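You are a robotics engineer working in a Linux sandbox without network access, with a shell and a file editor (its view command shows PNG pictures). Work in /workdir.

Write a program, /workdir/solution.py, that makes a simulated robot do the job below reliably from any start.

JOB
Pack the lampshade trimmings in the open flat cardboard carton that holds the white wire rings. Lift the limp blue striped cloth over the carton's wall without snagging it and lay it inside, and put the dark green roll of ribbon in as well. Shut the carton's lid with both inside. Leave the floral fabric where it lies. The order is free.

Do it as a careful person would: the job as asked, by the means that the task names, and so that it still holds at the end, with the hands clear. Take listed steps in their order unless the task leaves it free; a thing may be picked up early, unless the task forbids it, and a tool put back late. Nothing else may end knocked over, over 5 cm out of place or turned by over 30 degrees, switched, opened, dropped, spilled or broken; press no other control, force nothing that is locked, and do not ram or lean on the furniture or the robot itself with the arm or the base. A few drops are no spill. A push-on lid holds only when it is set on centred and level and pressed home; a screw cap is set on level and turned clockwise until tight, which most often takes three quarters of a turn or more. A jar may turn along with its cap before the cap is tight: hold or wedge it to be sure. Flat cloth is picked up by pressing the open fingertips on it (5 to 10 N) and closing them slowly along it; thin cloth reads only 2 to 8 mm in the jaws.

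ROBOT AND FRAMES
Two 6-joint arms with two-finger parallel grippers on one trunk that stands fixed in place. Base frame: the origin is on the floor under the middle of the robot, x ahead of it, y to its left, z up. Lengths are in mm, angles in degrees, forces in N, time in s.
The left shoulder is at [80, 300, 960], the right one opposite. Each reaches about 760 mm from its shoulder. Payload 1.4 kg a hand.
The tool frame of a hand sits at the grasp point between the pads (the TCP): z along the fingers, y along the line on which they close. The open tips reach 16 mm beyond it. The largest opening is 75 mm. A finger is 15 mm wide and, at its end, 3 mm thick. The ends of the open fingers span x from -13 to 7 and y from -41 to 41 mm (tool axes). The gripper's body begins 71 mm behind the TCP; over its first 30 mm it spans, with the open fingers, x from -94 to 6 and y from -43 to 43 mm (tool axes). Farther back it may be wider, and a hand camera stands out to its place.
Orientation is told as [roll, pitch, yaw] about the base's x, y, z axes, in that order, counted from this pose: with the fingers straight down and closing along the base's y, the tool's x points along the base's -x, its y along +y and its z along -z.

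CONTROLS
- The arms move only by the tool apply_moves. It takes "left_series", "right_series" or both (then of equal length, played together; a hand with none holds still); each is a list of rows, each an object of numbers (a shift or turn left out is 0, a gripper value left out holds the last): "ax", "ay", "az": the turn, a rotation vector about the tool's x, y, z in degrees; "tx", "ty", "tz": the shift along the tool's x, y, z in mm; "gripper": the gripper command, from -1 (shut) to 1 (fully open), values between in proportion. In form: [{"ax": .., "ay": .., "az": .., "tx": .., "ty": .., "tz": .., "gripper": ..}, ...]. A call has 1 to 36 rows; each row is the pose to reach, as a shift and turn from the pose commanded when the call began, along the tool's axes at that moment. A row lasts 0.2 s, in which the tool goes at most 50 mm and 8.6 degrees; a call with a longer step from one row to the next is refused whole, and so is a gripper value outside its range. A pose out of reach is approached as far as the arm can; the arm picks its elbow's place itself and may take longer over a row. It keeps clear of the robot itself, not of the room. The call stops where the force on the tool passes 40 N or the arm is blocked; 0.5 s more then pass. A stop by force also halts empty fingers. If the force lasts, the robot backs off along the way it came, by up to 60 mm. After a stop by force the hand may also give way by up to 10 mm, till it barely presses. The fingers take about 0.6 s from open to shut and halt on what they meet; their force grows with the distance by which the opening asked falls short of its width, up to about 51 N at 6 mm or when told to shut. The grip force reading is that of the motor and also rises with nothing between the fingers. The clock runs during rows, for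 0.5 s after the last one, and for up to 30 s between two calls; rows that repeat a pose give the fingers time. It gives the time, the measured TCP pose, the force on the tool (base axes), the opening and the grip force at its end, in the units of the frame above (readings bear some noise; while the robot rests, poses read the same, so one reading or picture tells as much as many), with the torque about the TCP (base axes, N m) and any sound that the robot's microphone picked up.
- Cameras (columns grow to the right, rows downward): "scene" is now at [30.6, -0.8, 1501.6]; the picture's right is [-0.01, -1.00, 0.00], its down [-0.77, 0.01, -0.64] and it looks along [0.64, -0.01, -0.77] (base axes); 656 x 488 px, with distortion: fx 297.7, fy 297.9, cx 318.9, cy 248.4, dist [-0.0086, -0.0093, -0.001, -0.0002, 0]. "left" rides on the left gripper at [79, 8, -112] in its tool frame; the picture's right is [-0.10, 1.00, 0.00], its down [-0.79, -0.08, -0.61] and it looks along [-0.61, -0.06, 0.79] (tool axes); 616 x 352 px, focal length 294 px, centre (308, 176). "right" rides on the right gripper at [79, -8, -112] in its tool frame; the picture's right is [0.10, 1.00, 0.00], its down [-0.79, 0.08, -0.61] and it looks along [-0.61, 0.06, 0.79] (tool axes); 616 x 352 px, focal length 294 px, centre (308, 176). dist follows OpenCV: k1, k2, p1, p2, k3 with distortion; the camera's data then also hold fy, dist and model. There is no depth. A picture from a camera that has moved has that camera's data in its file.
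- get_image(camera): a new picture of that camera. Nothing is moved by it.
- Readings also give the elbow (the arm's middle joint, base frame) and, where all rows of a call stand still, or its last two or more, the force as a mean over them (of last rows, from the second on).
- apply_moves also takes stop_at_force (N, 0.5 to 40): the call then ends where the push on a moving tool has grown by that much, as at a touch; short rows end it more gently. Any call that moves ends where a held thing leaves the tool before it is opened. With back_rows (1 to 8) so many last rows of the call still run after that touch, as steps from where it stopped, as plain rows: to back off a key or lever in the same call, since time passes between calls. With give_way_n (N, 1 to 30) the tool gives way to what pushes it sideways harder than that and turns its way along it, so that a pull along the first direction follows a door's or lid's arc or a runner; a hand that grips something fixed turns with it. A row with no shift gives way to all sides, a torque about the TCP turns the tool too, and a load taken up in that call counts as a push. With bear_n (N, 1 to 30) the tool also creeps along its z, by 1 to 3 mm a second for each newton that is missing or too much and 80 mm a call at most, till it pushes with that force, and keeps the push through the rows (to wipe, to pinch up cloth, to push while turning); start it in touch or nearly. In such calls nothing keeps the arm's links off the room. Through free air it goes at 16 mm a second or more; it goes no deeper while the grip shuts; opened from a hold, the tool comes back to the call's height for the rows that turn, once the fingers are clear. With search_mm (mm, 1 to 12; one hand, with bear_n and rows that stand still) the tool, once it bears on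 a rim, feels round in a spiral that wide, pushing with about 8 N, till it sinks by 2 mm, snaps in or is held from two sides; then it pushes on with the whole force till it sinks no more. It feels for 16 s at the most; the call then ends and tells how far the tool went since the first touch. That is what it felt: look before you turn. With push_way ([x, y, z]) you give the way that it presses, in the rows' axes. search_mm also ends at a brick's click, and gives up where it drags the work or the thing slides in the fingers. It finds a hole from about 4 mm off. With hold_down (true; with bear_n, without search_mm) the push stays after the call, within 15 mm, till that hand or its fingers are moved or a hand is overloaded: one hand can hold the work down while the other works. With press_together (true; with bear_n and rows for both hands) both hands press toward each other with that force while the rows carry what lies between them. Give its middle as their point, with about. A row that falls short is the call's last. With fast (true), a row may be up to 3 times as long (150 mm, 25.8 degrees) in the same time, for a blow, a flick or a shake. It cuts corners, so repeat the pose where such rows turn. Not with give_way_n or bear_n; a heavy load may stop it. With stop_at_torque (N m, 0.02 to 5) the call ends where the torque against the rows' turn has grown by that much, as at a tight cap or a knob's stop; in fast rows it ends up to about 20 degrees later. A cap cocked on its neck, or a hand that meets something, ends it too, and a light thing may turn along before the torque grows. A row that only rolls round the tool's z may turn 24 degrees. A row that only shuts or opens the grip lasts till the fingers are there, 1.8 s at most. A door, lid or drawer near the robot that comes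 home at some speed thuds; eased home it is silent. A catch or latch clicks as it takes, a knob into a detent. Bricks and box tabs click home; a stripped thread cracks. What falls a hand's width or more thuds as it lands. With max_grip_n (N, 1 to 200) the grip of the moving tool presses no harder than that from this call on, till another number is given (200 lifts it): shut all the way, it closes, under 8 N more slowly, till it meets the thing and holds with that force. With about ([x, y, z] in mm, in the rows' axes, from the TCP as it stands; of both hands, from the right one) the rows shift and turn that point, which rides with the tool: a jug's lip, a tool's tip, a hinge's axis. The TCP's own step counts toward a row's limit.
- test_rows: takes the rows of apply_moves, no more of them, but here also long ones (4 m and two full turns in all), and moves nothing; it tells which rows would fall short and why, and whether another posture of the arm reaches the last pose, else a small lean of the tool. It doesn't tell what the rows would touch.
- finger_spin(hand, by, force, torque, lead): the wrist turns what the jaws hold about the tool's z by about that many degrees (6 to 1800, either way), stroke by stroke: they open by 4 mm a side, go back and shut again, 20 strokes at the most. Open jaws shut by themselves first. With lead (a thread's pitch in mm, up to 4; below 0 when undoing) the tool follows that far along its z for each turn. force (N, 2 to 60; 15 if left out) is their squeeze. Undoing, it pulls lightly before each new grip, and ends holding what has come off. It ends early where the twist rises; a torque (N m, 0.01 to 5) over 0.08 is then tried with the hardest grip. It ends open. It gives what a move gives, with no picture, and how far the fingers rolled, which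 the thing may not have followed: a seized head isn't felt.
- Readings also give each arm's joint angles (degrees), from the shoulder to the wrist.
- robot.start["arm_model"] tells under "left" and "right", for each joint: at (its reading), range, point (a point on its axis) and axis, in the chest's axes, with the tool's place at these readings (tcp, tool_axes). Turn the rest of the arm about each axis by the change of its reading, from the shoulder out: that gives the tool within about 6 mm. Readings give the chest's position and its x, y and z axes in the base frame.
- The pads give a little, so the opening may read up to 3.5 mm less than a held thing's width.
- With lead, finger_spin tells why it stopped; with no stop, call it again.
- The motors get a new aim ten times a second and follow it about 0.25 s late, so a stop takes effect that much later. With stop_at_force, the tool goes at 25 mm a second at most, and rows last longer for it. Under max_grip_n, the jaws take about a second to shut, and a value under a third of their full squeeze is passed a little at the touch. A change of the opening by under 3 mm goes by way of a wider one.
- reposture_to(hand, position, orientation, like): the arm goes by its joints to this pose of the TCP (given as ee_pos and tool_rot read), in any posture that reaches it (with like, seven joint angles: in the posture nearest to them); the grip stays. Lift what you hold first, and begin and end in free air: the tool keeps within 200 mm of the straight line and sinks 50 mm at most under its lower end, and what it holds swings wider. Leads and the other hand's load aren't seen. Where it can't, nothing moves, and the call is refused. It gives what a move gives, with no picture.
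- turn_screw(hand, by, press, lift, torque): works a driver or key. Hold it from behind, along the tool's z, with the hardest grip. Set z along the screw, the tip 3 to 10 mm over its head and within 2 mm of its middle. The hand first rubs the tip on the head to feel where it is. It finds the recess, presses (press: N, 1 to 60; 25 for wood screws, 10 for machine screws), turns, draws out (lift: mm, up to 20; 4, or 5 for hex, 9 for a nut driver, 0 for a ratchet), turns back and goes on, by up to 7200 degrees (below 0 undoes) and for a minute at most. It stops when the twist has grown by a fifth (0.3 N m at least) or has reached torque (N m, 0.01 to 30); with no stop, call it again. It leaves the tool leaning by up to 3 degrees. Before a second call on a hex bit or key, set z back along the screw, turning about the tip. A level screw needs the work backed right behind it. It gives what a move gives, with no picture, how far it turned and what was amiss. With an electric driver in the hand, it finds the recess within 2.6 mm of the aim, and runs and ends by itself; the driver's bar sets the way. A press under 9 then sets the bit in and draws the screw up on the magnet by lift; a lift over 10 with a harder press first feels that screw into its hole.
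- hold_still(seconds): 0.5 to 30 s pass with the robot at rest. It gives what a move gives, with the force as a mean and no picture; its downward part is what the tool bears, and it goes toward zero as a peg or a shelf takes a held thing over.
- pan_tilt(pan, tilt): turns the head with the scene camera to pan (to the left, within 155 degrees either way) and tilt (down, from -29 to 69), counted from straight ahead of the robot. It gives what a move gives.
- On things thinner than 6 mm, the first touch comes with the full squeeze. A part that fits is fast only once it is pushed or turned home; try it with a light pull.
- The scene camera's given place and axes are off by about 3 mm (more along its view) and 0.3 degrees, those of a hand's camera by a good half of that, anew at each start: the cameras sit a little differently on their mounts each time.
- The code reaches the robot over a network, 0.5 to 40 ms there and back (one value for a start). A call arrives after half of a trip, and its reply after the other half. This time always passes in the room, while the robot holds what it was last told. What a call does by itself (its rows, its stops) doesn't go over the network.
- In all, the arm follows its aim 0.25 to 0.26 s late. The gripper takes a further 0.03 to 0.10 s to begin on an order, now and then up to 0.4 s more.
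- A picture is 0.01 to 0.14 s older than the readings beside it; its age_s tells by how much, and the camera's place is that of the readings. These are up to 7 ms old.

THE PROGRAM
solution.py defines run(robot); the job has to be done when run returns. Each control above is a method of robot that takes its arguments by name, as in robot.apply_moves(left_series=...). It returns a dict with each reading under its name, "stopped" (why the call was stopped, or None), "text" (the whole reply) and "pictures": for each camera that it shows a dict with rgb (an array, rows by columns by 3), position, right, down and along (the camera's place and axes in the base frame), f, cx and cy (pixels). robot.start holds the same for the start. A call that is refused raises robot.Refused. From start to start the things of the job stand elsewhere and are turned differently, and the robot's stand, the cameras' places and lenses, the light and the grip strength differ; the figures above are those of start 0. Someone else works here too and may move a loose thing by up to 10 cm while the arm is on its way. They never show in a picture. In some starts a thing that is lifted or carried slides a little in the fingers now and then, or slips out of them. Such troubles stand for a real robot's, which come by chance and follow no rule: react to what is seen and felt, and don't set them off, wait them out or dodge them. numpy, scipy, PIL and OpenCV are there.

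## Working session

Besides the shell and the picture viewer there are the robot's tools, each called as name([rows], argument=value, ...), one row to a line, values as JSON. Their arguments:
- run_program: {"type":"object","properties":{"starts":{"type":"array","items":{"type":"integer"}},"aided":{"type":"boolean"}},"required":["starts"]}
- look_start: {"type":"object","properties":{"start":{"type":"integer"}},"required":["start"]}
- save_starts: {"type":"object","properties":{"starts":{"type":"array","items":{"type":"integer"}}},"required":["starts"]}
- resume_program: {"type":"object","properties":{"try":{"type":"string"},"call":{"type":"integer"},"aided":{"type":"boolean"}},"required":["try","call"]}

Start 0 reads:
clock: 0.0
left_ee_pos: [397.1, 299.7, 883.7]
left_tool_rot: [0.3, 0.1, -0.5]
left_force: [0.4, -0.6, -0.6]
left_ft_torque: [0.03, -0.01, 0.02]
left_width: 75.0
left_grasp_force: 0.1
left_joint angles: [0.3, 26.9, 0.0, 93.3, 59.9, 90.3, -0.2]
left_elbow: [199.0, 299.1, 1195.0]
right_ee_pos: [296.9, -246.6, 771.2]
right_tool_rot: [-0.4, 0.5, 0.0]
right_force: [-0.2, -0.5, -0.5]
right_ft_torque: [-0.01, 0.02, 0.01]
right_width: 75.0
right_grasp_force: 0.0
right_joint angles: [11.0, 23.2, 0.0, 129.9, 27.5, 90.3, 10.9]
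right_elbow: [182.1, -276.0, 1202.7]
chest position: [0.2, 0.1, 960.0]
chest axes: [[1.0, 0.0, 0.0], [0.0, 1.0, 0.0], [0.0, 0.0, 1.0]]
head pan, tilt: [-0.6, 50.4]
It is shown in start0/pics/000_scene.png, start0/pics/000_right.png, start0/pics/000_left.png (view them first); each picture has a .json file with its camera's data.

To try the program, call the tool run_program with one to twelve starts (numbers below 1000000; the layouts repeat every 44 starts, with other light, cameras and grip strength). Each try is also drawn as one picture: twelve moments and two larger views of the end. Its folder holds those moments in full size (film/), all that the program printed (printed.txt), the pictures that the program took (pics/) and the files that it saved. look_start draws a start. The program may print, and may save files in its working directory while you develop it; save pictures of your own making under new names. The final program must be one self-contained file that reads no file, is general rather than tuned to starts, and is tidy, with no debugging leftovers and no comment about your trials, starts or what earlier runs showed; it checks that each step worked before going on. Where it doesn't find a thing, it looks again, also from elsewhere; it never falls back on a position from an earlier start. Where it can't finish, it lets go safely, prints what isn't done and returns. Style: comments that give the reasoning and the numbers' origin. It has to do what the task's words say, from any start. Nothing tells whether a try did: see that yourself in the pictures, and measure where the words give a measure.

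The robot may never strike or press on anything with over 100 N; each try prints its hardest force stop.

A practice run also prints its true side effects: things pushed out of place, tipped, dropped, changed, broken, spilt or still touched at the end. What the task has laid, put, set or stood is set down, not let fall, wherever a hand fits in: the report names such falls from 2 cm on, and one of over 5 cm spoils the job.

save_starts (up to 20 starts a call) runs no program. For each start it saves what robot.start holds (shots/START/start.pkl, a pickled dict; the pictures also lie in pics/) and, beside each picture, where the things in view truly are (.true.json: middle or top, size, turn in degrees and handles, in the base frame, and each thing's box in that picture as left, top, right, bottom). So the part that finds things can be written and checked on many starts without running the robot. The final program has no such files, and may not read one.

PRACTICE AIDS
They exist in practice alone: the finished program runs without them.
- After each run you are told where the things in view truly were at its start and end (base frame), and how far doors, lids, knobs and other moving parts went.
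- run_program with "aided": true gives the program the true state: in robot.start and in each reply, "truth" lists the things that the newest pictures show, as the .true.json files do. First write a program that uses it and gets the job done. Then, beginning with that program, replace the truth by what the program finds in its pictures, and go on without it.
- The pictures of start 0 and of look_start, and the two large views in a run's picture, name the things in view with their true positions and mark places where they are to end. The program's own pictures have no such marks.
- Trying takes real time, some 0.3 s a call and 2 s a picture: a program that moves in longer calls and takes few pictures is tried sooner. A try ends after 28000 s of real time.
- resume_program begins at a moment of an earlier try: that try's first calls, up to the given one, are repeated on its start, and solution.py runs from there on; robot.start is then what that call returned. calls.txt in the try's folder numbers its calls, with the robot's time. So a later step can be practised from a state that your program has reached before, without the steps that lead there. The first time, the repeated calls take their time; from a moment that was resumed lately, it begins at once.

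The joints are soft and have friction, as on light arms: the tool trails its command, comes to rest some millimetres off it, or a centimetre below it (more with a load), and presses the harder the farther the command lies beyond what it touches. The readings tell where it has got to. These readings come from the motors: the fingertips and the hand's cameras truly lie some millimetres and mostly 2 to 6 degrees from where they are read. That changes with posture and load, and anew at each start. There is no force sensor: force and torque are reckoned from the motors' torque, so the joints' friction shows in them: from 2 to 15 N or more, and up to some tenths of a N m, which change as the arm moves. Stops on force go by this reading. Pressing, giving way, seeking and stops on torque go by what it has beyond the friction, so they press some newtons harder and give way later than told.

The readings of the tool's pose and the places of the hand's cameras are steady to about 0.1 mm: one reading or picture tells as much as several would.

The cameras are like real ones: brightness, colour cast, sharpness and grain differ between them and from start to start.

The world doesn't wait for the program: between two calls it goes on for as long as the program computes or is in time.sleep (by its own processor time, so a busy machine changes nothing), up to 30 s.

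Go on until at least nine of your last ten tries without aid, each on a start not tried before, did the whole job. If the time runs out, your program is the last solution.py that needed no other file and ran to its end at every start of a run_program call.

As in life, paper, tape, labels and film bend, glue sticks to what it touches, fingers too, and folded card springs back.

```bash
cd /workdir; ls -laR . | head -50; cat start0/pics/*.json; nproc; python3 -c "import cv2,numpy,scipy;print(cv2.__version__,numpy.__version__,scipy.__version__)"
```

```text
.:
total 16
drwxr-xr-x  4 agent agent 4096 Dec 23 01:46 .
drwxr-xr-x 22 root  root  4096 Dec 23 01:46 ..
drwxr-xr-x  2 agent agent 4096 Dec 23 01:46 pics
drwxr-xr-x  3 agent agent 4096 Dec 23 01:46 start0

./pics:
total 8
drwxr-xr-x 2 agent agent 4096 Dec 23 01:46 .
drwxr-xr-x 4 agent agent 4096 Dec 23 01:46 ..

./start0:
total 12
drwxr-xr-x 3 agent agent 4096 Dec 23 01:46 .
drwxr-xr-x 4 agent agent 4096 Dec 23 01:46 ..
drwxr-xr-x 2 agent agent 4096 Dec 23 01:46 pics

./start0/pics:
total 1128
drwxr-xr-x 2 agent agent   4096 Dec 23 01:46 .
drwxr-xr-x 3 agent agent   4096 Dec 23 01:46 ..
-rw-r--r-- 1 agent agent    194 Jan  1  1970 000_left.json
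-rw-r--r-- 1 agent agent 332211 Jan  1  1970 000_left.png
-rw-r--r-- 1 agent agent    197 Jan  1  1970 000_right.json
-rw-r--r-- 1 agent agent 257659 Jan  1  1970 000_right.png
-rw-r--r-- 1 agent agent    273 Jan  1  1970 000_scene.json
-rw-r--r-- 1 agent agent 537164 Jan  1  1970 000_scene.png
{"position": [318.0, 307.1, 996.6], "right": [0.1062, 0.9943, 0.0047], "down": [0.7881, -0.0872, 0.6093], "along": [0.6063, -0.061, -0.7929], "f": 293.8, "cx": 308.0, "cy": 176.0, "age_s": 0.04}{"position": [218.4, -251.7, 884.6], "right": [-0.0978, 0.9952, -0.0074], "down": [0.7927, 0.0824, 0.6041], "along": [0.6018, 0.0533, -0.7969], "f": 293.8, "cx": 308.0, "cy": 176.0, "age_s": 0.024}{"position": [30.6, -0.8, 1501.6], "right": [-0.0105, -0.9999, 0.0], "down": [-0.7708, 0.0081, -0.637], "along": [0.637, -0.0067, -0.7709], "f": 297.7, "cx": 318.9, "cy": 248.4, "fy": 297.9, "dist": [-0.0086, -0.0093, -0.001, -0.0002, 0], "model": "radial", "age_s": 0.048}2
4.12.0 2.3.5 1.16.1
```

View /workdir/start0/pics/000_scene.png

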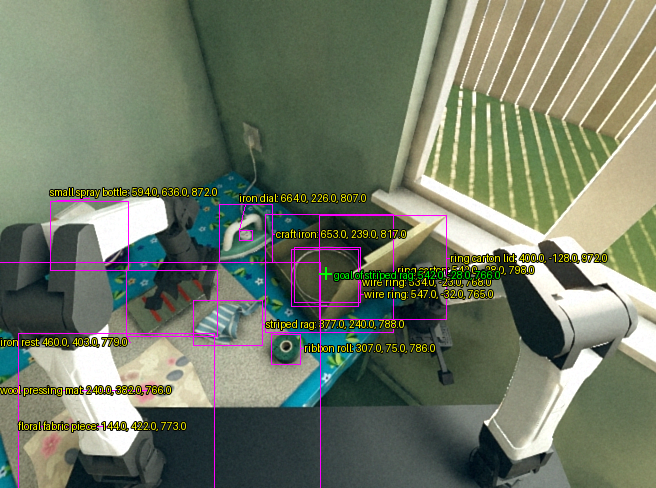

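View /workdir/start0/pics/000_right.png

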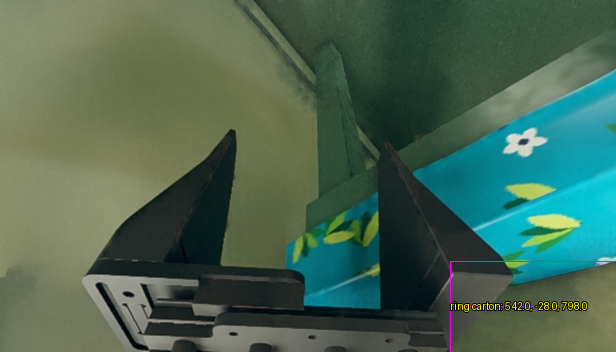

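View /workdir/start0/pics/000_left.png

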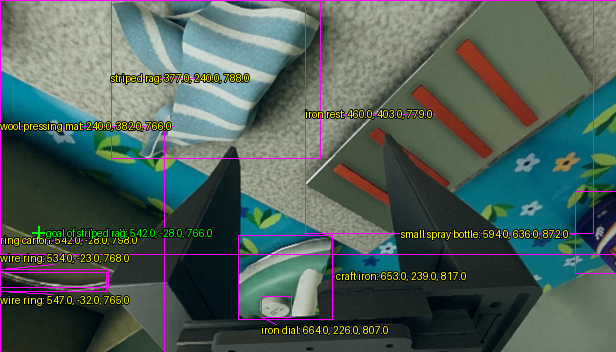

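save_starts(starts=[0,1,2,3,4,5,6,7,8,9,10,11,12,13,14,15,16,17,18,19])

```text
shots/0: start.pkl, pics/000_scene.true.json, pics/000_right.true.json, pics/000_left.true.json
shots/1: start.pkl, pics/000_scene.true.json, pics/000_right.true.json, pics/000_left.true.json
shots/2: start.pkl, pics/000_scene.true.json, pics/000_right.true.json, pics/000_left.true.json
shots/3: start.pkl, pics/000_scene.true.json, pics/000_right.true.json, pics/000_left.true.json
shots/4: start.pkl, pics/000_scene.true.json, pics/000_right.true.json, pics/000_left.true.json
shots/5: start.pkl, pics/000_scene.true.json, pics/000_right.true.json, pics/000_left.true.json
shots/6: start.pkl, pics/000_scene.true.json, pics/000_right.true.json, pics/000_left.true.json
shots/7: start.pkl, pics/000_scene.true.json, pics/000_right.true.json, pics/000_left.true.json
shots/8: start.pkl, pics/000_scene.true.json, pics/000_right.true.json, pics/000_left.true.json
shots/9: start.pkl, pics/000_scene.true.json, pics/000_right.true.json, pics/000_left.true.json
shots/10: start.pkl, pics/000_scene.true.json, pics/000_right.true.json, pics/000_left.true.json
shots/11: start.pkl, pics/000_scene.true.json, pics/000_right.true.json, pics/000_left.true.json
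shots/12: start.pkl, pics/000_scene.true.json, pics/000_right.true.json, pics/000_left.true.json
shots/13: start.pkl, pics/000_scene.true.json, pics/000_right.true.json, pics/000_left.true.json
shots/14: start.pkl, pics/000_scene.true.json, pics/000_right.true.json, pics/000_left.true.json
shots/15: start.pkl, pics/000_scene.true.json, pics/000_right.true.json, pics/000_left.true.json
shots/16: start.pkl, pics/000_scene.true.json, pics/000_right.true.json, pics/000_left.true.json
shots/17: start.pkl, pics/000_scene.true.json, pics/000_right.true.json, pics/000_left.true.json
shots/18: start.pkl, pics/000_scene.true.json, pics/000_right.true.json, pics/000_left.true.json
shots/19: start.pkl, pics/000_scene.true.json, pics/000_right.true.json, pics/000_left.true.json
```

```bash
cd /workdir; ls -R shots | head -30; cat shots/0/pics/*scene.true.json
```

```text
shots:
0
1
10
11
12
13
14
15
16
17
18
19
2
3
4
5
6
7
8
9

shots/0:
pics
start.pkl

shots/0/pics:
000_left.json
000_left.png
000_left.true.json
{"time_s": 0.0, "things": [{"name": "ribbon roll", "centre": [307.0, 75.0, 786.0], "size": [63.0, 66.0, 29.0], "yaw": 175.0, "tilt": 0, "foot_top_z": [772.0, 801.0], "box": [271, 334, 300, 364]}, {"name": "ring carton", "centre": [542.0, -28.0, 798.0], "size": [250.0, 270.0, 77.0], "yaw": 125.0, "tilt": 0, "foot_top_z": [760.0, 837.0], "box": [265, 214, 393, 332]}, {"name": "striped rag", "centre": [377.0, 240.0, 788.0], "corners": [[434.0, 230.0, 778.0], [355.0, 314.0, 786.0], [328.0, 196.0, 798.0], [437.0, 151.0, 782.0]], "top_z": 821.0, "own_corners": [[322.0, 222.0, 773.0], [328.0, 196.0, 798.0], [437.0, 151.0, 782.0], [334.0, 251.0, 782.0]], "lies_open": 0.27, "box": [193, 300, 262, 345]}, {"name": "ring carton lid", "centre": [400.0, -128.0, 972.0], "handles": [[377.0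, -144.0, 1102.0]], "moves": "turns", "axis": [0.58, -0.82, 0.0], "pivot": [431.0, -106.0, 837.0], "now": 105.1, "shut_open": [0.0, 120.0], "box": [319, 215, 446, 319]}, {"name": "iron rest", "centre": [460.0, 403.0, 779.0], "size": [210.0, 120.0, 14.0], "yaw": 135.0, "tilt": 0, "foot_top_z": [772.0, 786.0], "box": [126, 270, 217, 336]}, {"name": "wool pressing mat", "centre": [240.0, 382.0, 766.0], "size": [600.0, 500.0, 12.0], "yaw": -45.0, "tilt": 0, "foot_top_z": [760.0, 772.0], "box": [-14, 262, 320, 517]}, {"name": "iron dial", "centre": [664.0, 226.0, 807.0], "handles": [[664.0, 226.0, 807.0]], "moves": "turns", "axis": [0.0, 0.0, -1.0], "pivot": [664.0, 226.0, 802.0], "now": 0.0, "shut_open": [0.0, 240.0], "box": [239, 230, 252, 240]}, {"name": "craft iron", "centre": [653.0, 239.0, 817.0], "size": [183.0, 90.0, 114.0], "yaw": 132.0, "tilt": 0, "foot_top_z": [760.0, 874.0], "box": [219, 204, 272, 262]}, {"name": "floral fabric piece", "centre": [144.0, 422.0, 773.0], "corners": [[345.0, 392.0, 780.0], [97.0, 617.0, 772.0], [-78.0, 447.0, 772.0], [172.0, 221.0, 772.0]], "top_z": 780.0, "own_corners": [[-78.0, 447.0, 772.0], [172.0, 221.0, 772.0], [345.0, 392.0, 780.0], [97.0, 617.0, 772.0]], "lies_open": 1.0, "box": [18, 333, 214, 516]}, {"name": "wire ring", "centre": [534.0, -23.0, 768.0], "size": [202.0, 202.0, 3.0], "yaw": -13.0, "tilt": 0, "foot_top_z": [766.0, 770.0], "box": [291, 249, 358, 306]}, {"name": "wire ring", "centre": [547.0, -32.0, 765.0], "size": [202.0, 202.0, 3.0], "yaw": -55.0, "tilt": 0, "foot_top_z": [763.0, 766.0], "box": [294, 247, 360, 302]}, {"name": "small spray bottle", "centre": [594.0, 636.0, 872.0], "size": [99.0, 52.0, 225.0], "yaw": -25.0, "tilt": 0, "foot_top_z": [760.0, 985.0], "box": [50, 201, 128, 270]}]}
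```

save_starts(starts=[20,21,22,23,24,25,26,27,28,29,30,31,32,33,34,35,36,37,38,39])

```text
shots/20: start.pkl, pics/000_scene.true.json, pics/000_right.true.json, pics/000_left.true.json
shots/21: start.pkl, pics/000_scene.true.json, pics/000_right.true.json, pics/000_left.true.json
shots/22: start.pkl, pics/000_scene.true.json, pics/000_right.true.json, pics/000_left.true.json
shots/23: start.pkl, pics/000_scene.true.json, pics/000_right.true.json, pics/000_left.true.json
shots/24: start.pkl, pics/000_scene.true.json, pics/000_right.true.json, pics/000_left.true.json
shots/25: start.pkl, pics/000_scene.true.json, pics/000_right.true.json, pics/000_left.true.json
shots/26: start.pkl, pics/000_scene.true.json, pics/000_right.true.json, pics/000_left.true.json
shots/27: start.pkl, pics/000_scene.true.json, pics/000_right.true.json, pics/000_left.true.json
shots/28: start.pkl, pics/000_scene.true.json, pics/000_right.true.json, pics/000_left.true.json
shots/29: start.pkl, pics/000_scene.true.json, pics/000_right.true.json, pics/000_left.true.json
shots/30: start.pkl, pics/000_scene.true.json, pics/000_right.true.json, pics/000_left.true.json
shots/31: start.pkl, pics/000_scene.true.json, pics/000_right.true.json, pics/000_left.true.json
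shots/32: start.pkl, pics/000_scene.true.json, pics/000_right.true.json, pics/000_left.true.json
shots/33: start.pkl, pics/000_scene.true.json, pics/000_right.true.json, pics/000_left.true.json
shots/34: start.pkl, pics/000_scene.true.json, pics/000_right.true.json, pics/000_left.true.json
shots/35: start.pkl, pics/000_scene.true.json, pics/000_right.true.json, pics/000_left.true.json
shots/36: start.pkl, pics/000_scene.true.json, pics/000_right.true.json, pics/000_left.true.json
shots/37: start.pkl, pics/000_scene.true.json, pics/000_right.true.json, pics/000_left.true.json
shots/38: start.pkl, pics/000_scene.true.json, pics/000_right.true.json, pics/000_left.true.json
shots/39: start.pkl, pics/000_scene.true.json, pics/000_right.true.json, pics/000_left.true.json
```

save_starts(starts=[40,41,42,43,44,45,46,47])

```text
shots/40: start.pkl, pics/000_scene.true.json, pics/000_right.true.json, pics/000_left.true.json
shots/41: start.pkl, pics/000_scene.true.json, pics/000_right.true.json, pics/000_left.true.json
shots/42: start.pkl, pics/000_scene.true.json, pics/000_right.true.json, pics/000_left.true.json
shots/43: start.pkl, pics/000_scene.true.json, pics/000_right.true.json, pics/000_left.true.json
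shots/44: start.pkl, pics/000_scene.true.json, pics/000_right.true.json, pics/000_left.true.json
shots/45: start.pkl, pics/000_scene.true.json, pics/000_right.true.json, pics/000_left.true.json
shots/46: start.pkl, pics/000_scene.true.json, pics/000_right.true.json, pics/000_left.true.json
shots/47: start.pkl, pics/000_scene.true.json, pics/000_right.true.json, pics/000_left.true.json
```

```bash
cd /workdir; mkdir -p dev; cat > dev/sheet.py <<'E'
import pickle,json,numpy as np,cv2
for k in range(0,48,12):
    ims=[]
    for s in range(k,k+12):
        d=pickle.load(open(f'shots/{s}/start.pkl','rb'))
        im=d['pictures']['scene']['rgb'][:,:,::-1].copy()
        im=cv2.resize(im,(656,488))
        cv2.putText(im,str(s),(10,30),0,1,(0,0,255),2)
        ims.append(im)
    cv2.imwrite(f'dev/sheet{k}.jpg',np.vstack([np.hstack(ims[i:i+3]) for i in range(0,12,3)]))
for s in range(48):
    t=json.load(open(f'shots/{s}/pics/000_scene.true.json'))['things']
    d=pickle.load(open(f'shots/{s}/start.pkl','rb'))
    T={x['name']:x for x in t}
    g=lambda n,*k:[T.get(n,{}).get(kk) for kk in k]
    print(s,'cart',g('ring carton','centre','size','yaw'),'lid',g('ring carton lid','pivot','now'),'roll',g('ribbon roll','centre','size'),'rag',g('striped rag','centre','top_z'))
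print(d.keys()); print(d['text']); print(d['arm_model'])
E
python3 dev/sheet.py
```

```text
0 cart [[542.0, -28.0, 798.0], [250.0, 270.0, 77.0], 125.0] lid [[431.0, -106.0, 837.0], 105.1] roll [[307.0, 75.0, 786.0], [63.0, 66.0, 29.0]] rag [[377.0, 240.0, 788.0], 821.0]
1 cart [[544.0, -36.0, 798.0], [250.0, 270.0, 77.0], -43.0] lid [[635.0, 63.0, 837.0], 105.1] roll [[233.0, 122.0, 786.0], [63.0, 66.0, 29.0]] rag [[413.0, 204.0, 788.0], 821.0]
2 cart [[556.0, -25.0, 798.0], [250.0, 270.0, 77.0], 142.0] lid [[474.0, -131.0, 837.0], 105.1] roll [[223.0, 127.0, 786.0], [63.0, 66.0, 29.0]] rag [[413.0, 204.0, 788.0], 821.0]
3 cart [[516.0, -49.0, 798.0], [250.0, 270.0, 77.0], -45.0] lid [[612.0, 46.0, 837.0], 105.0] roll [[327.0, 64.0, 786.0], [63.0, 66.0, 29.0]] rag [[413.0, 204.0, 788.0], 821.0]
4 cart [[624.0, 49.0, 798.0], [250.0, 270.0, 77.0], 44.0] lid [[530.0, 146.0, 837.0], 105.1] roll [[269.0, 154.0, 786.0], [63.0, 66.0, 29.0]] rag [[448.0, 240.0, 788.0], 821.0]
5 cart [[605.0, -100.0, 798.0], [250.0, 270.0, 77.0], 133.0] lid [[507.0, -193.0, 837.0], 105.1] roll [[338.0, 117.0, 786.0], [63.0, 66.0, 29.0]] rag [[483.0, 204.0, 788.0], 821.0]
6 cart [[657.0, 112.0, 798.0], [250.0, 270.0, 77.0], 128.0] lid [[551.0, 29.0, 837.0], 105.1] roll [[349.0, 209.0, 786.0], [63.0, 66.0, 29.0]] rag [[483.0, 346.0, 788.0], 821.0]
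7 cart [[549.0, -37.0, 798.0], [250.0, 270.0, 77.0], 137.0] lid [[456.0, -135.0, 837.0], 105.1] roll [[217.0, 114.0, 786.0], [63.0, 66.0, 29.0]] rag [[413.0, 204.0, 788.0], 821.0]
8 cart [[569.0, -14.0, 798.0], [250.0, 270.0, 77.0], 138.0] lid [[478.0, -114.0, 837.0], 105.1] roll [[291.0, 93.0, 786.0], [63.0, 66.0, 29.0]] rag [[413.0, 204.0, 788.0], 821.0]
9 cart [[602.0, -103.0, 798.0], [250.0, 270.0, 77.0], -34.0] lid [[677.0, 9.0, 837.0], 105.1] roll [[291.0, 96.0, 786.0], [63.0, 66.0, 29.0]] rag [[483.0, 204.0, 788.0], 821.0]
10 cart [[538.0, -74.0, 798.0], [250.0, 270.0, 77.0], -57.0] lid [[652.0, -1.0, 837.0], 105.1] roll [[329.0, 43.0, 786.0], [63.0, 66.0, 29.0]] rag [[413.0, 204.0, 788.0], 821.0]
11 cart [[566.0, -97.0, 798.0], [250.0, 270.0, 77.0], 42.0] lid [[476.0, 3.0, 837.0], 105.1] roll [[272.0, 38.0, 786.0], [63.0, 66.0, 29.0]] rag [[448.0, 169.0, 788.0], 821.0]
12 cart [[574.0, 30.0, 798.0], [250.0, 270.0, 77.0], 124.0] lid [[463.0, -46.0, 837.0], 105.1] roll [[206.0, 172.0, 786.0], [63.0, 66.0, 29.0]] rag [[413.0, 275.0, 788.0], 821.0]
13 cart [[631.0, -210.0, 798.0], [250.0, 270.0, 77.0], 136.0] lid [[538.0, -307.0, 837.0], 105.1] roll [[440.0, -66.0, 786.0], [63.0, 66.0, 29.0]] rag [[554.0, 63.0, 788.0], 821.0]
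14 cart [[569.0, -85.0, 798.0], [250.0, 270.0, 77.0], 126.0] lid [[459.0, -164.0, 837.0], 105.1] roll [[399.0, 46.0, 786.0], [63.0, 66.0, 29.0]] rag [[483.0, 204.0, 788.0], 821.0]
15 cart [[582.0, -66.0, 798.0], [250.0, 270.0, 77.0], -55.0] lid [[692.0, 12.0, 837.0], 105.1] roll [[284.0, 36.0, 786.0], [63.0, 66.0, 29.0]] rag [[448.0, 169.0, 788.0], 821.0]
16 cart [[592.0, -80.0, 798.0], [250.0, 270.0, 77.0], 131.0] lid [[490.0, -169.0, 837.0], 105.1] roll [[363.0, 83.0, 786.0], [63.0, 66.0, 29.0]] rag [[483.0, 204.0, 788.0], 821.0]
17 cart [[542.0, -88.0, 798.0], [250.0, 270.0, 77.0], -49.0] lid [[644.0, 1.0, 837.0], 105.1] roll [[259.0, 98.0, 786.0], [63.0, 66.0, 29.0]] rag [[413.0, 204.0, 788.0], 821.0]
18 cart [[570.0, -44.0, 798.0], [250.0, 270.0, 77.0], -28.0] lid [[634.0, 75.0, 837.0], 105.1] roll [[284.0, 163.0, 786.0], [63.0, 66.0, 29.0]] rag [[448.0, 240.0, 788.0], 821.0]
19 cart [[554.0, 9.0, 798.0], [250.0, 270.0, 77.0], -51.0] lid [[659.0, 94.0, 837.0], 105.1] roll [[223.0, 120.0, 786.0], [63.0, 66.0, 29.0]] rag [[377.0, 240.0, 788.0], 821.0]
20 cart [[628.0, -222.0, 798.0], [250.0, 270.0, 77.0], -46.0] lid [[726.0, -129.0, 837.0], 105.1] roll [[408.0, -19.0, 786.0], [63.0, 66.0, 29.0]] rag [[554.0, 63.0, 788.0], 821.0]
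21 cart [[481.0, -14.0, 798.0], [250.0, 270.0, 77.0], -45.0] lid [[576.0, 81.0, 837.0], 105.0] roll [[240.0, 157.0, 786.0], [63.0, 66.0, 29.0]] rag [[377.0, 240.0, 788.0], 821.0]
22 cart [[552.0, -85.0, 798.0], [250.0, 270.0, 77.0], -45.0] lid [[647.0, 11.0, 837.0], 105.0] roll [[301.0, 54.0, 786.0], [63.0, 66.0, 29.0]] rag [[448.0, 169.0, 788.0], 821.0]
23 cart [[580.0, -74.0, 798.0], [250.0, 270.0, 77.0], 128.0] lid [[473.0, -156.0, 837.0], 105.1] roll [[288.0, 85.0, 786.0], [63.0, 66.0, 29.0]] rag [[448.0, 169.0, 788.0], 821.0]
24 cart [[557.0, 35.0, 798.0], [250.0, 270.0, 77.0], -35.0] lid [[635.0, 146.0, 837.0], 105.1] roll [[305.0, 152.0, 786.0], [63.0, 66.0, 29.0]] rag [[413.0, 275.0, 788.0], 821.0]
25 cart [[562.0, -108.0, 798.0], [250.0, 270.0, 77.0], -58.0] lid [[676.0, -36.0, 837.0], 105.1] roll [[325.0, 120.0, 786.0], [63.0, 66.0, 29.0]] rag [[483.0, 204.0, 788.0], 821.0]
26 cart [[595.0, -25.0, 798.0], [250.0, 270.0, 77.0], 130.0] lid [[491.0, -111.0, 837.0], 105.1] roll [[343.0, 36.0, 786.0], [63.0, 66.0, 29.0]] rag [[413.0, 204.0, 788.0], 821.0]
27 cart [[552.0, -57.0, 798.0], [250.0, 270.0, 77.0], 29.0] lid [[487.0, 61.0, 837.0], 105.1] roll [[235.0, 106.0, 786.0], [63.0, 66.0, 29.0]] rag [[413.0, 204.0, 788.0], 821.0]
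28 cart [[675.0, -87.0, 798.0], [250.0, 270.0, 77.0], 58.0] lid [[561.0, -14.0, 837.0], 105.1] roll [[423.0, 62.0, 786.0], [63.0, 66.0, 29.0]] rag [[554.0, 204.0, 788.0], 821.0]
29 cart [[590.0, -71.0, 798.0], [250.0, 270.0, 77.0], -39.0] lid [[676.0, 33.0, 837.0], 105.1] roll [[317.0, 69.0, 786.0], [63.0, 66.0, 29.0]] rag [[483.0, 204.0, 788.0], 821.0]
30 cart [[594.0, -37.0, 798.0], [250.0, 270.0, 77.0], -44.0] lid [[688.0, 60.0, 837.0], 105.1] roll [[301.0, 54.0, 786.0], [63.0, 66.0, 29.0]] rag [[413.0, 204.0, 788.0], 821.0]
31 cart [[585.0, -97.0, 798.0], [250.0, 270.0, 77.0], 113.0] lid [[461.0, -150.0, 837.0], 105.1] roll [[402.0, 37.0, 786.0], [63.0, 66.0, 29.0]] rag [[483.0, 204.0, 788.0], 821.0]
32 cart [[590.0, -144.0, 798.0], [250.0, 270.0, 77.0], 122.0] lid [[476.0, -215.0, 837.0], 105.1] roll [[346.0, 35.0, 786.0], [63.0, 66.0, 29.0]] rag [[483.0, 134.0, 788.0], 821.0]
33 cart [[549.0, -56.0, 798.0], [250.0, 270.0, 77.0], 47.0] lid [[451.0, 37.0, 837.0], 105.1] roll [[266.0, 98.0, 786.0], [63.0, 66.0, 29.0]] rag [[413.0, 204.0, 788.0], 821.0]
34 cart [[573.0, 64.0, 798.0], [250.0, 270.0, 77.0], -36.0] lid [[653.0, 172.0, 837.0], 105.1] roll [[281.0, 161.0, 786.0], [63.0, 66.0, 29.0]] rag [[413.0, 275.0, 788.0], 821.0]
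35 cart [[583.0, -148.0, 798.0], [250.0, 270.0, 77.0], 36.0] lid [[503.0, -40.0, 837.0], 105.1] roll [[395.0, 8.0, 786.0], [63.0, 66.0, 29.0]] rag [[483.0, 134.0, 788.0], 821.0]
36 cart [[565.0, -79.0, 798.0], [250.0, 270.0, 77.0], -51.0] lid [[669.0, 7.0, 837.0], 104.8] roll [[223.0, 101.0, 786.0], [63.0, 66.0, 29.0]] rag [[413.0, 204.0, 788.0], 821.0]
37 cart [[573.0, -114.0, 798.0], [250.0, 270.0, 77.0], -50.0] lid [[677.0, -27.0, 837.0], 105.1] roll [[370.0, 45.0, 786.0], [63.0, 66.0, 29.0]] rag [[483.0, 204.0, 788.0], 821.0]
38 cart [[516.0, -49.0, 798.0], [250.0, 270.0, 77.0], -45.0] lid [[612.0, 46.0, 837.0], 105.0] roll [[262.0, 64.0, 786.0], [63.0, 66.0, 29.0]] rag [[413.0, 204.0, 788.0], 821.0]
39 cart [[624.0, -248.0, 798.0], [250.0, 270.0, 77.0], 139.0] lid [[536.0, -350.0, 837.0], 105.4] roll [[434.0, -51.0, 786.0], [63.0, 66.0, 29.0]] rag [[554.0, 63.0, 788.0], 821.0]
40 cart [[584.0, -62.0, 798.0], [250.0, 270.0, 77.0], -38.0] lid [[667.0, 44.0, 837.0], 105.1] roll [[274.0, 178.0, 786.0], [63.0, 66.0, 29.0]] rag [[483.0, 275.0, 788.0], 821.0]
41 cart [[606.0, -80.0, 798.0], [250.0, 270.0, 77.0], -41.0] lid [[695.0, 22.0, 837.0], 105.1] roll [[398.0, 9.0, 786.0], [63.0, 66.0, 29.0]] rag [[483.0, 204.0, 788.0], 821.0]
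42 cart [[552.0, -85.0, 798.0], [250.0, 270.0, 77.0], -45.0] lid [[647.0, 11.0, 837.0], 105.0] roll [[293.0, 91.0, 786.0], [63.0, 66.0, 29.0]] rag [[448.0, 169.0, 788.0], 821.0]
43 cart [[629.0, -52.0, 798.0], [250.0, 270.0, 77.0], 137.0] lid [[536.0, -150.0, 837.0], 105.1] roll [[320.0, 132.0, 786.0], [63.0, 66.0, 29.0]] rag [[483.0, 204.0, 788.0], 821.0]
44 cart [[542.0, -28.0, 798.0], [250.0, 270.0, 77.0], 125.0] lid [[431.0, -106.0, 837.0], 105.1] roll [[307.0, 75.0, 786.0], [63.0, 66.0, 29.0]] rag [[377.0, 240.0, 788.0], 821.0]
45 cart [[544.0, -36.0, 798.0], [250.0, 270.0, 77.0], -43.0] lid [[635.0, 63.0, 837.0], 105.1] roll [[233.0, 122.0, 786.0], [63.0, 66.0, 29.0]] rag [[413.0, 204.0, 788.0], 821.0]
46 cart [[556.0, -25.0, 798.0], [250.0, 270.0, 77.0], 142.0] lid [[474.0, -131.0, 837.0], 105.1] roll [[223.0, 127.0, 786.0], [63.0, 66.0, 29.0]] rag [[413.0, 204.0, 788.0], 821.0]
47 cart [[516.0, -49.0, 798.0], [250.0, 270.0, 77.0], -45.0] lid [[612.0, 46.0, 837.0], 105.0] roll [[327.0, 64.0, 786.0], [63.0, 66.0, 29.0]] rag [[413.0, 204.0, 788.0], 821.0]
dict_keys(['stopped', 'text', 'clock', 'left_ee_pos', 'left_tool_rot', 'left_force', 'left_ft_torque', 'left_width', 'left_grasp_force', 'left_joint angles', 'left_elbow', 'right_ee_pos', 'right_tool_rot', 'right_force', 'right_ft_torque', 'right_width', 'right_grasp_force', 'right_joint angles', 'right_elbow', 'chest position', 'chest axes', 'head pan, tilt', 'pictures', 'arm_model'])
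clock: 0.0
left_ee_pos: [393.6, 299.1, 891.3]
left_tool_rot: [0.3, 0.9, -0.6]
left_force: [0.2, -0.4, -0.1]
left_ft_torque: [0.02, 0.02, -0.02]
left_width: 74.9
left_grasp_force: 0.0
left_joint angles: [0.3, 26.5, 0.0, 92.3, 62.1, 90.3, -0.3]
left_elbow: [197.9, 298.9, 1196.1]
right_ee_pos: [307.1, -302.5, 884.6]
right_tool_rot: [-0.4, -0.4, 0.0]
right_force: [0.3, -0.6, 0.0]
right_ft_torque: [0.01, 0.01, -0.01]
right_width: 74.9
right_grasp_force: 0.1
right_joint angles: [-0.2, 7.9, 0.0, 118.3, 53.4, 90.4, -0.2]
right_elbow: [115.9, -299.9, 1221.0]
chest position: [-0.0, -0.0, 960.1]
chest axes: [[1.0, 0.0, 0.0], [0.0, 1.0, 0.0], [0.0, 0.0, 1.0]]
head pan, tilt: [-2.5, 47.8]
{'left': {'at': [0.31, 26.46, 0.0, 92.31, 62.11, 90.29, -0.29], 'range': [[-148.0, 173.0], [-88.0, 118.0], [0.0, 0.0], [2.0, 175.0], [-88.0, 88.0], [2.0, 178.0], [-118.0, 118.0]], 'point': [[60.0, 300.0, -40.9], [80.0, 299.9, 0.0], [80.0, 299.9, 0.0], [197.6, 299.2, 236.3], [441.3, 297.9, 171.0], [479.6, 297.7, 96.4], [439.6, 298.1, 61.7]], 'axis': [[0.0, 0.0, -1.0], [0.0054, 1.0, 0.0], [0.0, 0.0, 0.0], [0.0054, 1.0, 0.0], [0.0054, 1.0, 0.0], [0.9999, -0.0054, -0.0155], [0.0154, -0.0051, 0.9999]], 'slides': [False, False, False, False, False, False, False], 'tcp': [393.6, 299.2, -68.6], 'tool_axes': [[-0.9998, 0.0105, 0.0155], [0.0106, 0.9999, 0.005], [-0.0154, 0.0051, -0.9999]]}, 'right': {'at': [-0.25, 7.91, 0.0, 118.26, 53.39, 90.43, -0.24], 'range': [[-148.0, 173.0], [-88.0, 118.0], [0.0, 0.0], [2.0, 175.0], [-88.0, 88.0], [2.0, 178.0], [-118.0, 118.0]], 'point': [[60.0, -300.0, -40.9], [80.0, -300.1, 0.0], [80.0, -300.1, 0.0], [116.3, -300.2, 261.5], [349.5, -301.2, 165.3], [389.6, -301.4, 91.6], [350.3, -301.5, 56.0]], 'axis': [[0.0, 0.0, 1.0], [0.0043, 1.0, 0.0], [0.0, 0.0, 0.0], [0.0043, 1.0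, 0.0], [0.0043, 1.0, 0.0], [-1.0, 0.0043, -0.0076], [0.0076, -0.0076, -0.9999]], 'slides': [False, False, False, False, False, False, False], 'tcp': [307.3, -302.5, -75.3], 'tool_axes': [[-1.0, 0.0002, -0.0076], [0.0002, 1.0, -0.0076], [0.0076, -0.0076, -0.9999]]}}
```

View /workdir/dev/sheet0.jpg

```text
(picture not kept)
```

View /workdir/dev/sheet24.jpg

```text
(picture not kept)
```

```bash
cd /workdir; cat > dev/zoom.py <<'E'
import pickle,json,numpy as np,cv2
ims=[]
for s in [1,7,31,28,10,33]:
    d=pickle.load(open(f'shots/{s}/start.pkl','rb'))
    t=json.load(open(f'shots/{s}/pics/000_scene.true.json'))['things']
    T={x['name']:x for x in t}
    b=T['ring carton']['box']
    cx,cy=(b[0]+b[2])//2-20,(b[1]+b[3])//2
    im=d['pictures']['scene']['rgb'][:,:,::-1]
    print(s,im.shape,{k:v for k,v in d['pictures']['scene'].items() if k!='rgb'}, d['pictures']['left']['rgb'].shape,{k:v for k,v in d['pictures']['left'].items() if k!='rgb'})
    ims.append(cv2.resize(im[max(0,cy-170):cy+150,cx-140:cx+140],(560,640),interpolation=cv2.INTER_CUBIC))
cv2.imwrite('dev/z.jpg',np.vstack([np.hstack(ims[:3]),np.hstack(ims[3:])]))
for s in range(48):
    d=pickle.load(open(f'shots/{s}/start.pkl','rb'))
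    t=json.load(open(f'shots/{s}/pics/000_scene.true.json'))['things']
    T={x['name']:x for x in t}
    m=np.array(T['wool pressing mat']['centre'][:2])
    R=np.array([[1,1],[1,-1]])/2**.5
    f=lambda n:(R@(np.array(T[n]['centre'][:2])-m)).round().astype(int).tolist() if n in T else None
    p=d['pictures']['scene']
    print(s,(R@m).round(),f('ring carton'),f('ribbon roll'),f('striped rag'),f('craft iron'),f('small spray bottle'),np.round(d['left_ee_pos']),np.round(d['right_ee_pos']),p['rgb'].shape[:2],p['f'],np.round(p['position']))
E
python3 dev/zoom.py
```

```text
1 (488, 656, 3) {'position': array([  27.6,    5. , 1497.7]), 'right': array([ 0.0671, -0.9977,  0.    ]), 'down': array([-0.8006, -0.0538, -0.5967]), 'along': array([ 0.5954,  0.04  , -0.8024]), 'f': 351.3, 'cx': 318.9, 'cy': 248.4, 'fy': 351.5, 'dist': array([-0.0086, -0.0093, -0.001 , -0.0002,  0.    ]), 'model': 'radial', 'age_s': 0.034} (352, 616, 3) {'position': array([317.7, 310.3, 998. ]), 'right': array([0.097 , 0.9952, 0.0066]), 'down': array([ 0.7891, -0.081 ,  0.6089]), 'along': array([ 0.6065, -0.0539, -0.7932]), 'f': 293.8, 'cx': 308.0, 'cy': 176.0, 'age_s': 0.044}
7 (488, 656, 3) {'position': array([  25.6,  -13.2, 1496.5]), 'right': array([-0.1819, -0.9833,  0.    ]), 'down': array([-0.798 ,  0.1476, -0.5842]), 'along': array([ 0.5745, -0.1063, -0.8116]), 'f': 327.3, 'cx': 318.9, 'cy': 248.4, 'fy': 327.6, 'dist': array([-0.0086, -0.0093, -0.001 , -0.0002,  0.    ]), 'model': 'radial', 'age_s': 0.027} (352, 616, 3) {'position': array([ 316.9,  306.6, 1004.2]), 'right': array([ 0.109 ,  0.994 , -0.0066]), 'down': array([ 0.7947, -0.0832,  0.6012]), 'along': array([ 0.5972, -0.0708, -0.799 ]), 'f': 293.8, 'cx': 308.0, 'cy': 176.0, 'age_s': 0.033}
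31 (488, 656, 3) {'position': array([  25.6,  -21.1, 1498.8]), 'right': array([-0.2831, -0.9591,  0.    ]), 'down': array([-0.7608,  0.2246, -0.6088]), 'along': array([ 0.5839, -0.1724, -0.7933]), 'f': 347.3, 'cx': 318.9, 'cy': 248.4, 'fy': 347.6, 'dist': array([-0.0086, -0.0093, -0.001 , -0.0002,  0.    ]), 'model': 'radial', 'age_s': 0.091} (352, 616, 3) {'position': array([318.5, 309.9, 997.7]), 'right': array([0.0974, 0.9952, 0.0075]), 'down': array([ 0.7847, -0.0814,  0.6146]), 'along': array([ 0.6122, -0.054 , -0.7888]), 'f': 293.8, 'cx': 308.0, 'cy': 176.0, 'age_s': 0.078}
28 (488, 656, 3) {'position': array([  32.8,   15.6, 1507.5]), 'right': array([ 0.1943, -0.9809,  0.    ]), 'down': array([-0.7071, -0.14  , -0.6931]), 'along': array([ 0.6799,  0.1347, -0.7208]), 'f': 283.9, 'cx': 318.9, 'cy': 248.4, 'fy': 284.1, 'dist': array([-0.0086, -0.0093, -0.001 , -0.0002,  0.    ]), 'model': 'radial', 'age_s': 0.099} (352, 616, 3) {'position': array([ 317.8,  307.6, 1000.3]), 'right': array([0.1064, 0.9942, 0.008 ]), 'down': array([ 0.7868, -0.0891,  0.6108]), 'along': array([ 0.608 , -0.0588, -0.7918]), 'f': 293.8, 'cx': 308.0, 'cy': 176.0, 'age_s': 0.101}
10 (488, 656, 3) {'position': array([  26.6,   -6.5, 1496.6]), 'right': array([-0.0897, -0.996 ,  0.    ]), 'down': array([-0.8079,  0.0727, -0.5848]), 'along': array([ 0.5824, -0.0524, -0.8112]), 'f': 289.8, 'cx': 318.9, 'cy': 248.4, 'fy': 290.0, 'dist': array([-0.0086, -0.0093, -0.001 , -0.0002,  0.    ]), 'model': 'radial', 'age_s': 0.044} (352, 616, 3) {'position': array([ 316.2,  309.7, 1003.8]), 'right': array([ 0.0958,  0.9954, -0.0053]), 'down': array([ 0.7925, -0.073 ,  0.6054]), 'along': array([ 0.6022, -0.0622, -0.796 ]), 'f': 293.8, 'cx': 308.0, 'cy': 176.0, 'age_s': 0.05}
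33 (488, 656, 3) {'position': array([  28.4,    5.7, 1498.9]), 'right': array([ 0.0761, -0.9971,  0.    ]), 'down': array([-0.7902, -0.0603, -0.6098]), 'along': array([ 0.6081,  0.0464, -0.7925]), 'f': 297.9, 'cx': 318.9, 'cy': 248.4, 'fy': 298.1, 'dist': array([-0.0086, -0.0093, -0.001 , -0.0002,  0.    ]), 'model': 'radial', 'age_s': 0.014} (352, 616, 3) {'position': array([318.4, 306.7, 997.2]), 'right': array([ 0.1074,  0.9942, -0.0047]), 'down': array([ 0.7854, -0.0819,  0.6136]), 'along': array([ 0.6097, -0.0696, -0.7897]), 'f': 293.8, 'cx': 308.0, 'cy': 176.0, 'age_s': 0.036}
0 [ 440. -100.] [-76, 503] [-170, 264] [-4, 197] [191, 393] [430, 71] [397. 300. 884.] [ 297. -247.  771.] (488, 656) 297.7 [ 3.100e+01 -1.000e+00  1.502e+03]
1 [441. -50.] [-81, 460] [-190, 129] [-4, 198] [190, 392] [429, 70] [396. 303. 885.] [ 306. -298.  884.] (488, 656) 351.3 [  28.    5. 1498.]
2 [441. -50.] [-65, 461] [-193, 118] [-4, 198] [190, 392] [429, 70] [393. 304. 890.] [ 307. -300.  885.] (488, 656) 336.4 [  24.   -6. 1494.]
3 [441. -50.] [-110, 450] [-164, 236] [-4, 198] [190, 392] [429, 70] [393. 303. 890.] [ 307. -300.  885.] (488, 656) 281.5 [  34.    2. 1507.]
4 [490. -50.] [-14, 457] [-191, 132] [-4, 197] [191, 392] [430, 71] [396. 298. 885.] [ 306. -298.  884.] (488, 656) 291.0 [  22.   -5. 1492.]
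5 [490.  -1.] [-133, 499] [-168, 157] [-4, 198] [190, 392] [430, 71] [398. 299. 884.] [ 306. -301.  884.] (488, 656) 279.4 [  25.  -10. 1495.]
6 [ 590. -100.] [-46, 486] [-195, 199] [-4, 197] [191, 392] None [397. 303. 885.] [ 301. -246.  884.] (488, 656) 308.9 [  26.    7. 1496.]
7 [441. -50.] [-78, 465] [-206, 123] [-4, 198] [190, 392] [429, 70] [394. 298. 891.] [ 306. -300.  884.] (488, 656) 327.3 [  26.  -13. 1496.]
8 [441. -50.] [-48, 462] [-169, 190] [-4, 198] [190, 392] [429, 70] [397. 302. 886.] [ 306. -298.  884.] (488, 656) 283.0 [  30.    4. 1501.]
9 [490.  -1.] [-137, 499] [-216, 139] [-4, 198] [190, 392] [430, 71] [397. 300. 885.] [ 398. -298.  885.] (488, 656) 298.3 [  28.   -9. 1498.]
10 [441. -50.] [-112, 483] [-177, 252] [-4, 198] [190, 394] [429, 70] [394. 301. 891.] [ 307. -302.  885.] (488, 656) 289.8 [  27.   -6. 1497.]
11 [440.  -0.] [-108, 469] [-221, 165] [-4, 197] [191, 392] [431, 70] [397. 299. 885.] [ 399. -301.  884.] (488, 656) 313.6 [  32.   -4. 1504.]
12 [ 490. -100.] [-63, 484] [-223, 124] [-4, 197] [191, 392] [430, 69] [397. 299. 886.] [ 300. -245.  884.] (488, 656) 342.9 [  28.    5. 1498.]
13 [440. 150.] [-142, 445] [-175, 208] [-4, 197] None [431, 70] [398. 301. 886.] [ 377. -409.  886.] (488, 656) 324.9 [  24.   -5. 1494.]
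14 [490.  -1.] [-148, 463] [-175, 250] [-4, 198] [191, 395] [430, 71] [398. 302. 886.] [ 306. -300.  885.] (488, 656) 338.8 [  26.   -9. 1496.]
15 [440.  -0.] [-75, 458] [-214, 175] [-4, 197] [191, 392] [431, 70] [397. 300. 885.] [ 398. -300.  884.] (488, 656) 320.8 [  31.    5. 1503.]
16 [490.  -1.] [-128, 476] [-175, 199] [-4, 198] [191, 393] [430, 71] [399. 301. 886.] [ 306. -300.  884.] (488, 656) 287.6 [  30.  -10. 1502.]
17 [441. -50.] [-120, 496] [-188, 164] [-4, 198] [190, 392] [429, 70] [394. 300. 888.] [ 308. -298.  884.] (488, 656) 298.8 [  24.   12. 1494.]
18 [490. -50.] [-118, 484] [-174, 136] [-4, 197] [190, 392] [430, 71] [398. 300. 885.] [ 306. -300.  884.] (488, 656) 323.1 [  30.    0. 1501.]
19 [ 440. -100.] [-42, 486] [-197, 173] [-4, 197] [191, 392] [430, 71] [399. 299. 885.] [ 296. -247.  884.] (488, 656) 315.3 [  25.   13. 1496.]
20 [440. 150.] [-153, 451] [-165, 152] [-4, 197] None [431, 70] [394. 300. 889.] [ 398. -299.  884.] (488, 656) 305.6 [  34.  -23. 1512.]
21 [ 440. -100.] [-110, 450] [-159, 159] [-4, 197] [190, 392] [430, 71] [398. 300. 885.] [ 300. -246.  884.] (488, 656) 343.6 [  28.    9. 1499.]
22 [440.  -0.] [-110, 450] [-189, 175] [-4, 197] [191, 392] [431, 70] [397. 301. 886.] [ 397. -301.  884.] (488, 656) 330.4 [  24.   14. 1495.]
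23 [440.  -0.] [-82, 462] [-176, 144] [-4, 197] [191, 392] [431, 70] [398. 297. 885.] [ 309. -300.  885.] (488, 656) 352.5 [  29.  -16. 1501.]
24 [ 490. -100.] [-71, 469] [-167, 208] [-4, 197] [191, 392] [430, 69] [398. 299. 885.] [ 299. -246.  884.] (488, 656) 329.0 [  27.    7. 1497.]
25 [490.  -1.] [-169, 474] [-175, 146] [-4, 198] [190, 392] [430, 71] [399. 303. 885.] [ 394. -303.  885.] (488, 656) 318.0 [  31.    5. 1502.]
26 [441. -50.] [-37, 489] [-173, 267] [-4, 198] [190, 394] [429, 70] [397. 303. 885.] [ 307. -298.  884.] (488, 656) 322.8 [  31.  -11. 1503.]
27 [441. -50.] [-91, 481] [-199, 141] [-4, 198] [190, 392] [429, 70] [397. 303. 885.] [ 306. -300.  884.] (488, 656) 288.9 [  26.   22. 1500.]
28 [540.  49.] [-124, 489] [-197, 206] [-4, 198] None None [397. 300. 888.] [ 399. -301.  886.] (488, 656) 283.9 [  33.   16. 1508.]
29 [490.  -1.] [-123, 468] [-217, 176] [-4, 198] [190, 392] [430, 71] [397. 301. 885.] [ 398. -297.  882.] (488, 656) 285.7 [  32.   16. 1506.]
30 [441. -50.] [-47, 496] [-190, 225] [-4, 198] [190, 394] [429, 70] [393. 300. 887.] [ 306. -297.  884.] (488, 656) 332.8 [  30.   -2. 1501.]
31 [490.  -1.] [-145, 483] [-180, 259] [-4, 198] [191, 395] [430, 71] [398. 303. 885.] [ 293. -378.  885.] (488, 656) 347.3 [  26.  -21. 1499.]
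32 [440.  49.] [-124, 470] [-170, 170] [-4, 197] [190, 392] [430, 71] [397. 303. 888.] [ 293. -377.  885.] (488, 656) 296.2 [  23.  -13. 1494.]
33 [441. -50.] [-92, 478] [-183, 169] [-4, 198] [190, 392] [429, 70] [397. 298. 885.] [ 306. -301.  884.] (488, 656) 297.9 [  28.    6. 1499.]
34 [ 490. -100.] [-40, 460] [-177, 185] [-4, 197] [191, 392] [430, 69] [398. 300. 884.] [ 299. -246.  884.] (488, 656) 280.6 [  28.   18. 1501.]
35 [440.  49.] [-132, 467] [-155, 224] [-4, 197] [191, 393] [430, 71] [399. 300. 885.] [ 396. -303.  884.] (488, 656) 282.9 [  31.   -4. 1502.]
36 [441. -50.] [-97, 506] [-211, 136] [-4, 198] [190, 392] [429, 70] [397. 301. 885.] [ 306. -302.  884.] (488, 656) 339.8 [  26.   -4. 1495.]
37 [490.  -1.] [-165, 486] [-197, 231] [-4, 198] [191, 395] [430, 71] [398. 297. 886.] [ 398. -300.  884.] (488, 656) 312.2 [  31.    6. 1503.]
38 [441. -50.] [-110, 450] [-210, 190] [-4, 198] [190, 392] [429, 70] [397. 300. 885.] [ 307. -299.  884.] (488, 656) 361.7 [2.800e+01 1.000e+00 1.498e+03]
39 [440. 150.] [-174, 467] [-169, 193] [-4, 197] None [431, 70] [399. 300. 888.] [ 389. -222.  886.] (488, 656) 308.3 [  22.  -34. 1501.]
40 [540. -50.] [-170, 507] [-220, 118] [-4, 197] [192, 392] None [398. 299. 886.] [ 307. -299.  884.] (488, 656) 339.3 [  27.   -0. 1496.]
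41 [490.  -1.] [-118, 486] [-202, 276] [-4, 198] [192, 394] [430, 71] [398. 298. 892.] [ 398. -301.  884.] (488, 656) 312.9 [  29.   -4. 1500.]
42 [440.  -0.] [-110, 450] [-168, 143] [-4, 197] [191, 392] [431, 70] [397. 302. 885.] [ 398. -303.  884.] (488, 656) 289.6 [2.500e+01 1.000e+00 1.494e+03]
43 [490.  -1.] [-82, 482] [-170, 134] [-4, 198] [190, 392] [430, 71] [400. 300. 885.] [ 398. -301.  884.] (488, 656) 319.6 [  21.  -14. 1492.]
44 [ 440. -100.] [-76, 503] [-170, 264] [-4, 197] [191, 393] [430, 71] [397. 297. 885.] [ 297. -246.  771.] (488, 656) 290.9 [  30.   -7. 1501.]
45 [441. -50.] [-81, 460] [-190, 129] [-4, 198] [190, 392] [429, 70] [396. 297. 886.] [ 306. -300.  884.] (488, 656) 335.8 [  24.   21. 1497.]
46 [441. -50.] [-65, 461] [-193, 118] [-4, 198] [190, 392] [429, 70] [394. 300. 889.] [ 307. -300.  885.] (488, 656) 353.9 [  25.   -7. 1494.]
47 [441. -50.] [-110, 450] [-164, 236] [-4, 198] [190, 392] [429, 70] [394. 299. 891.] [ 307. -302.  885.] (488, 656) 329.0 [  33.   -3. 1505.]
```

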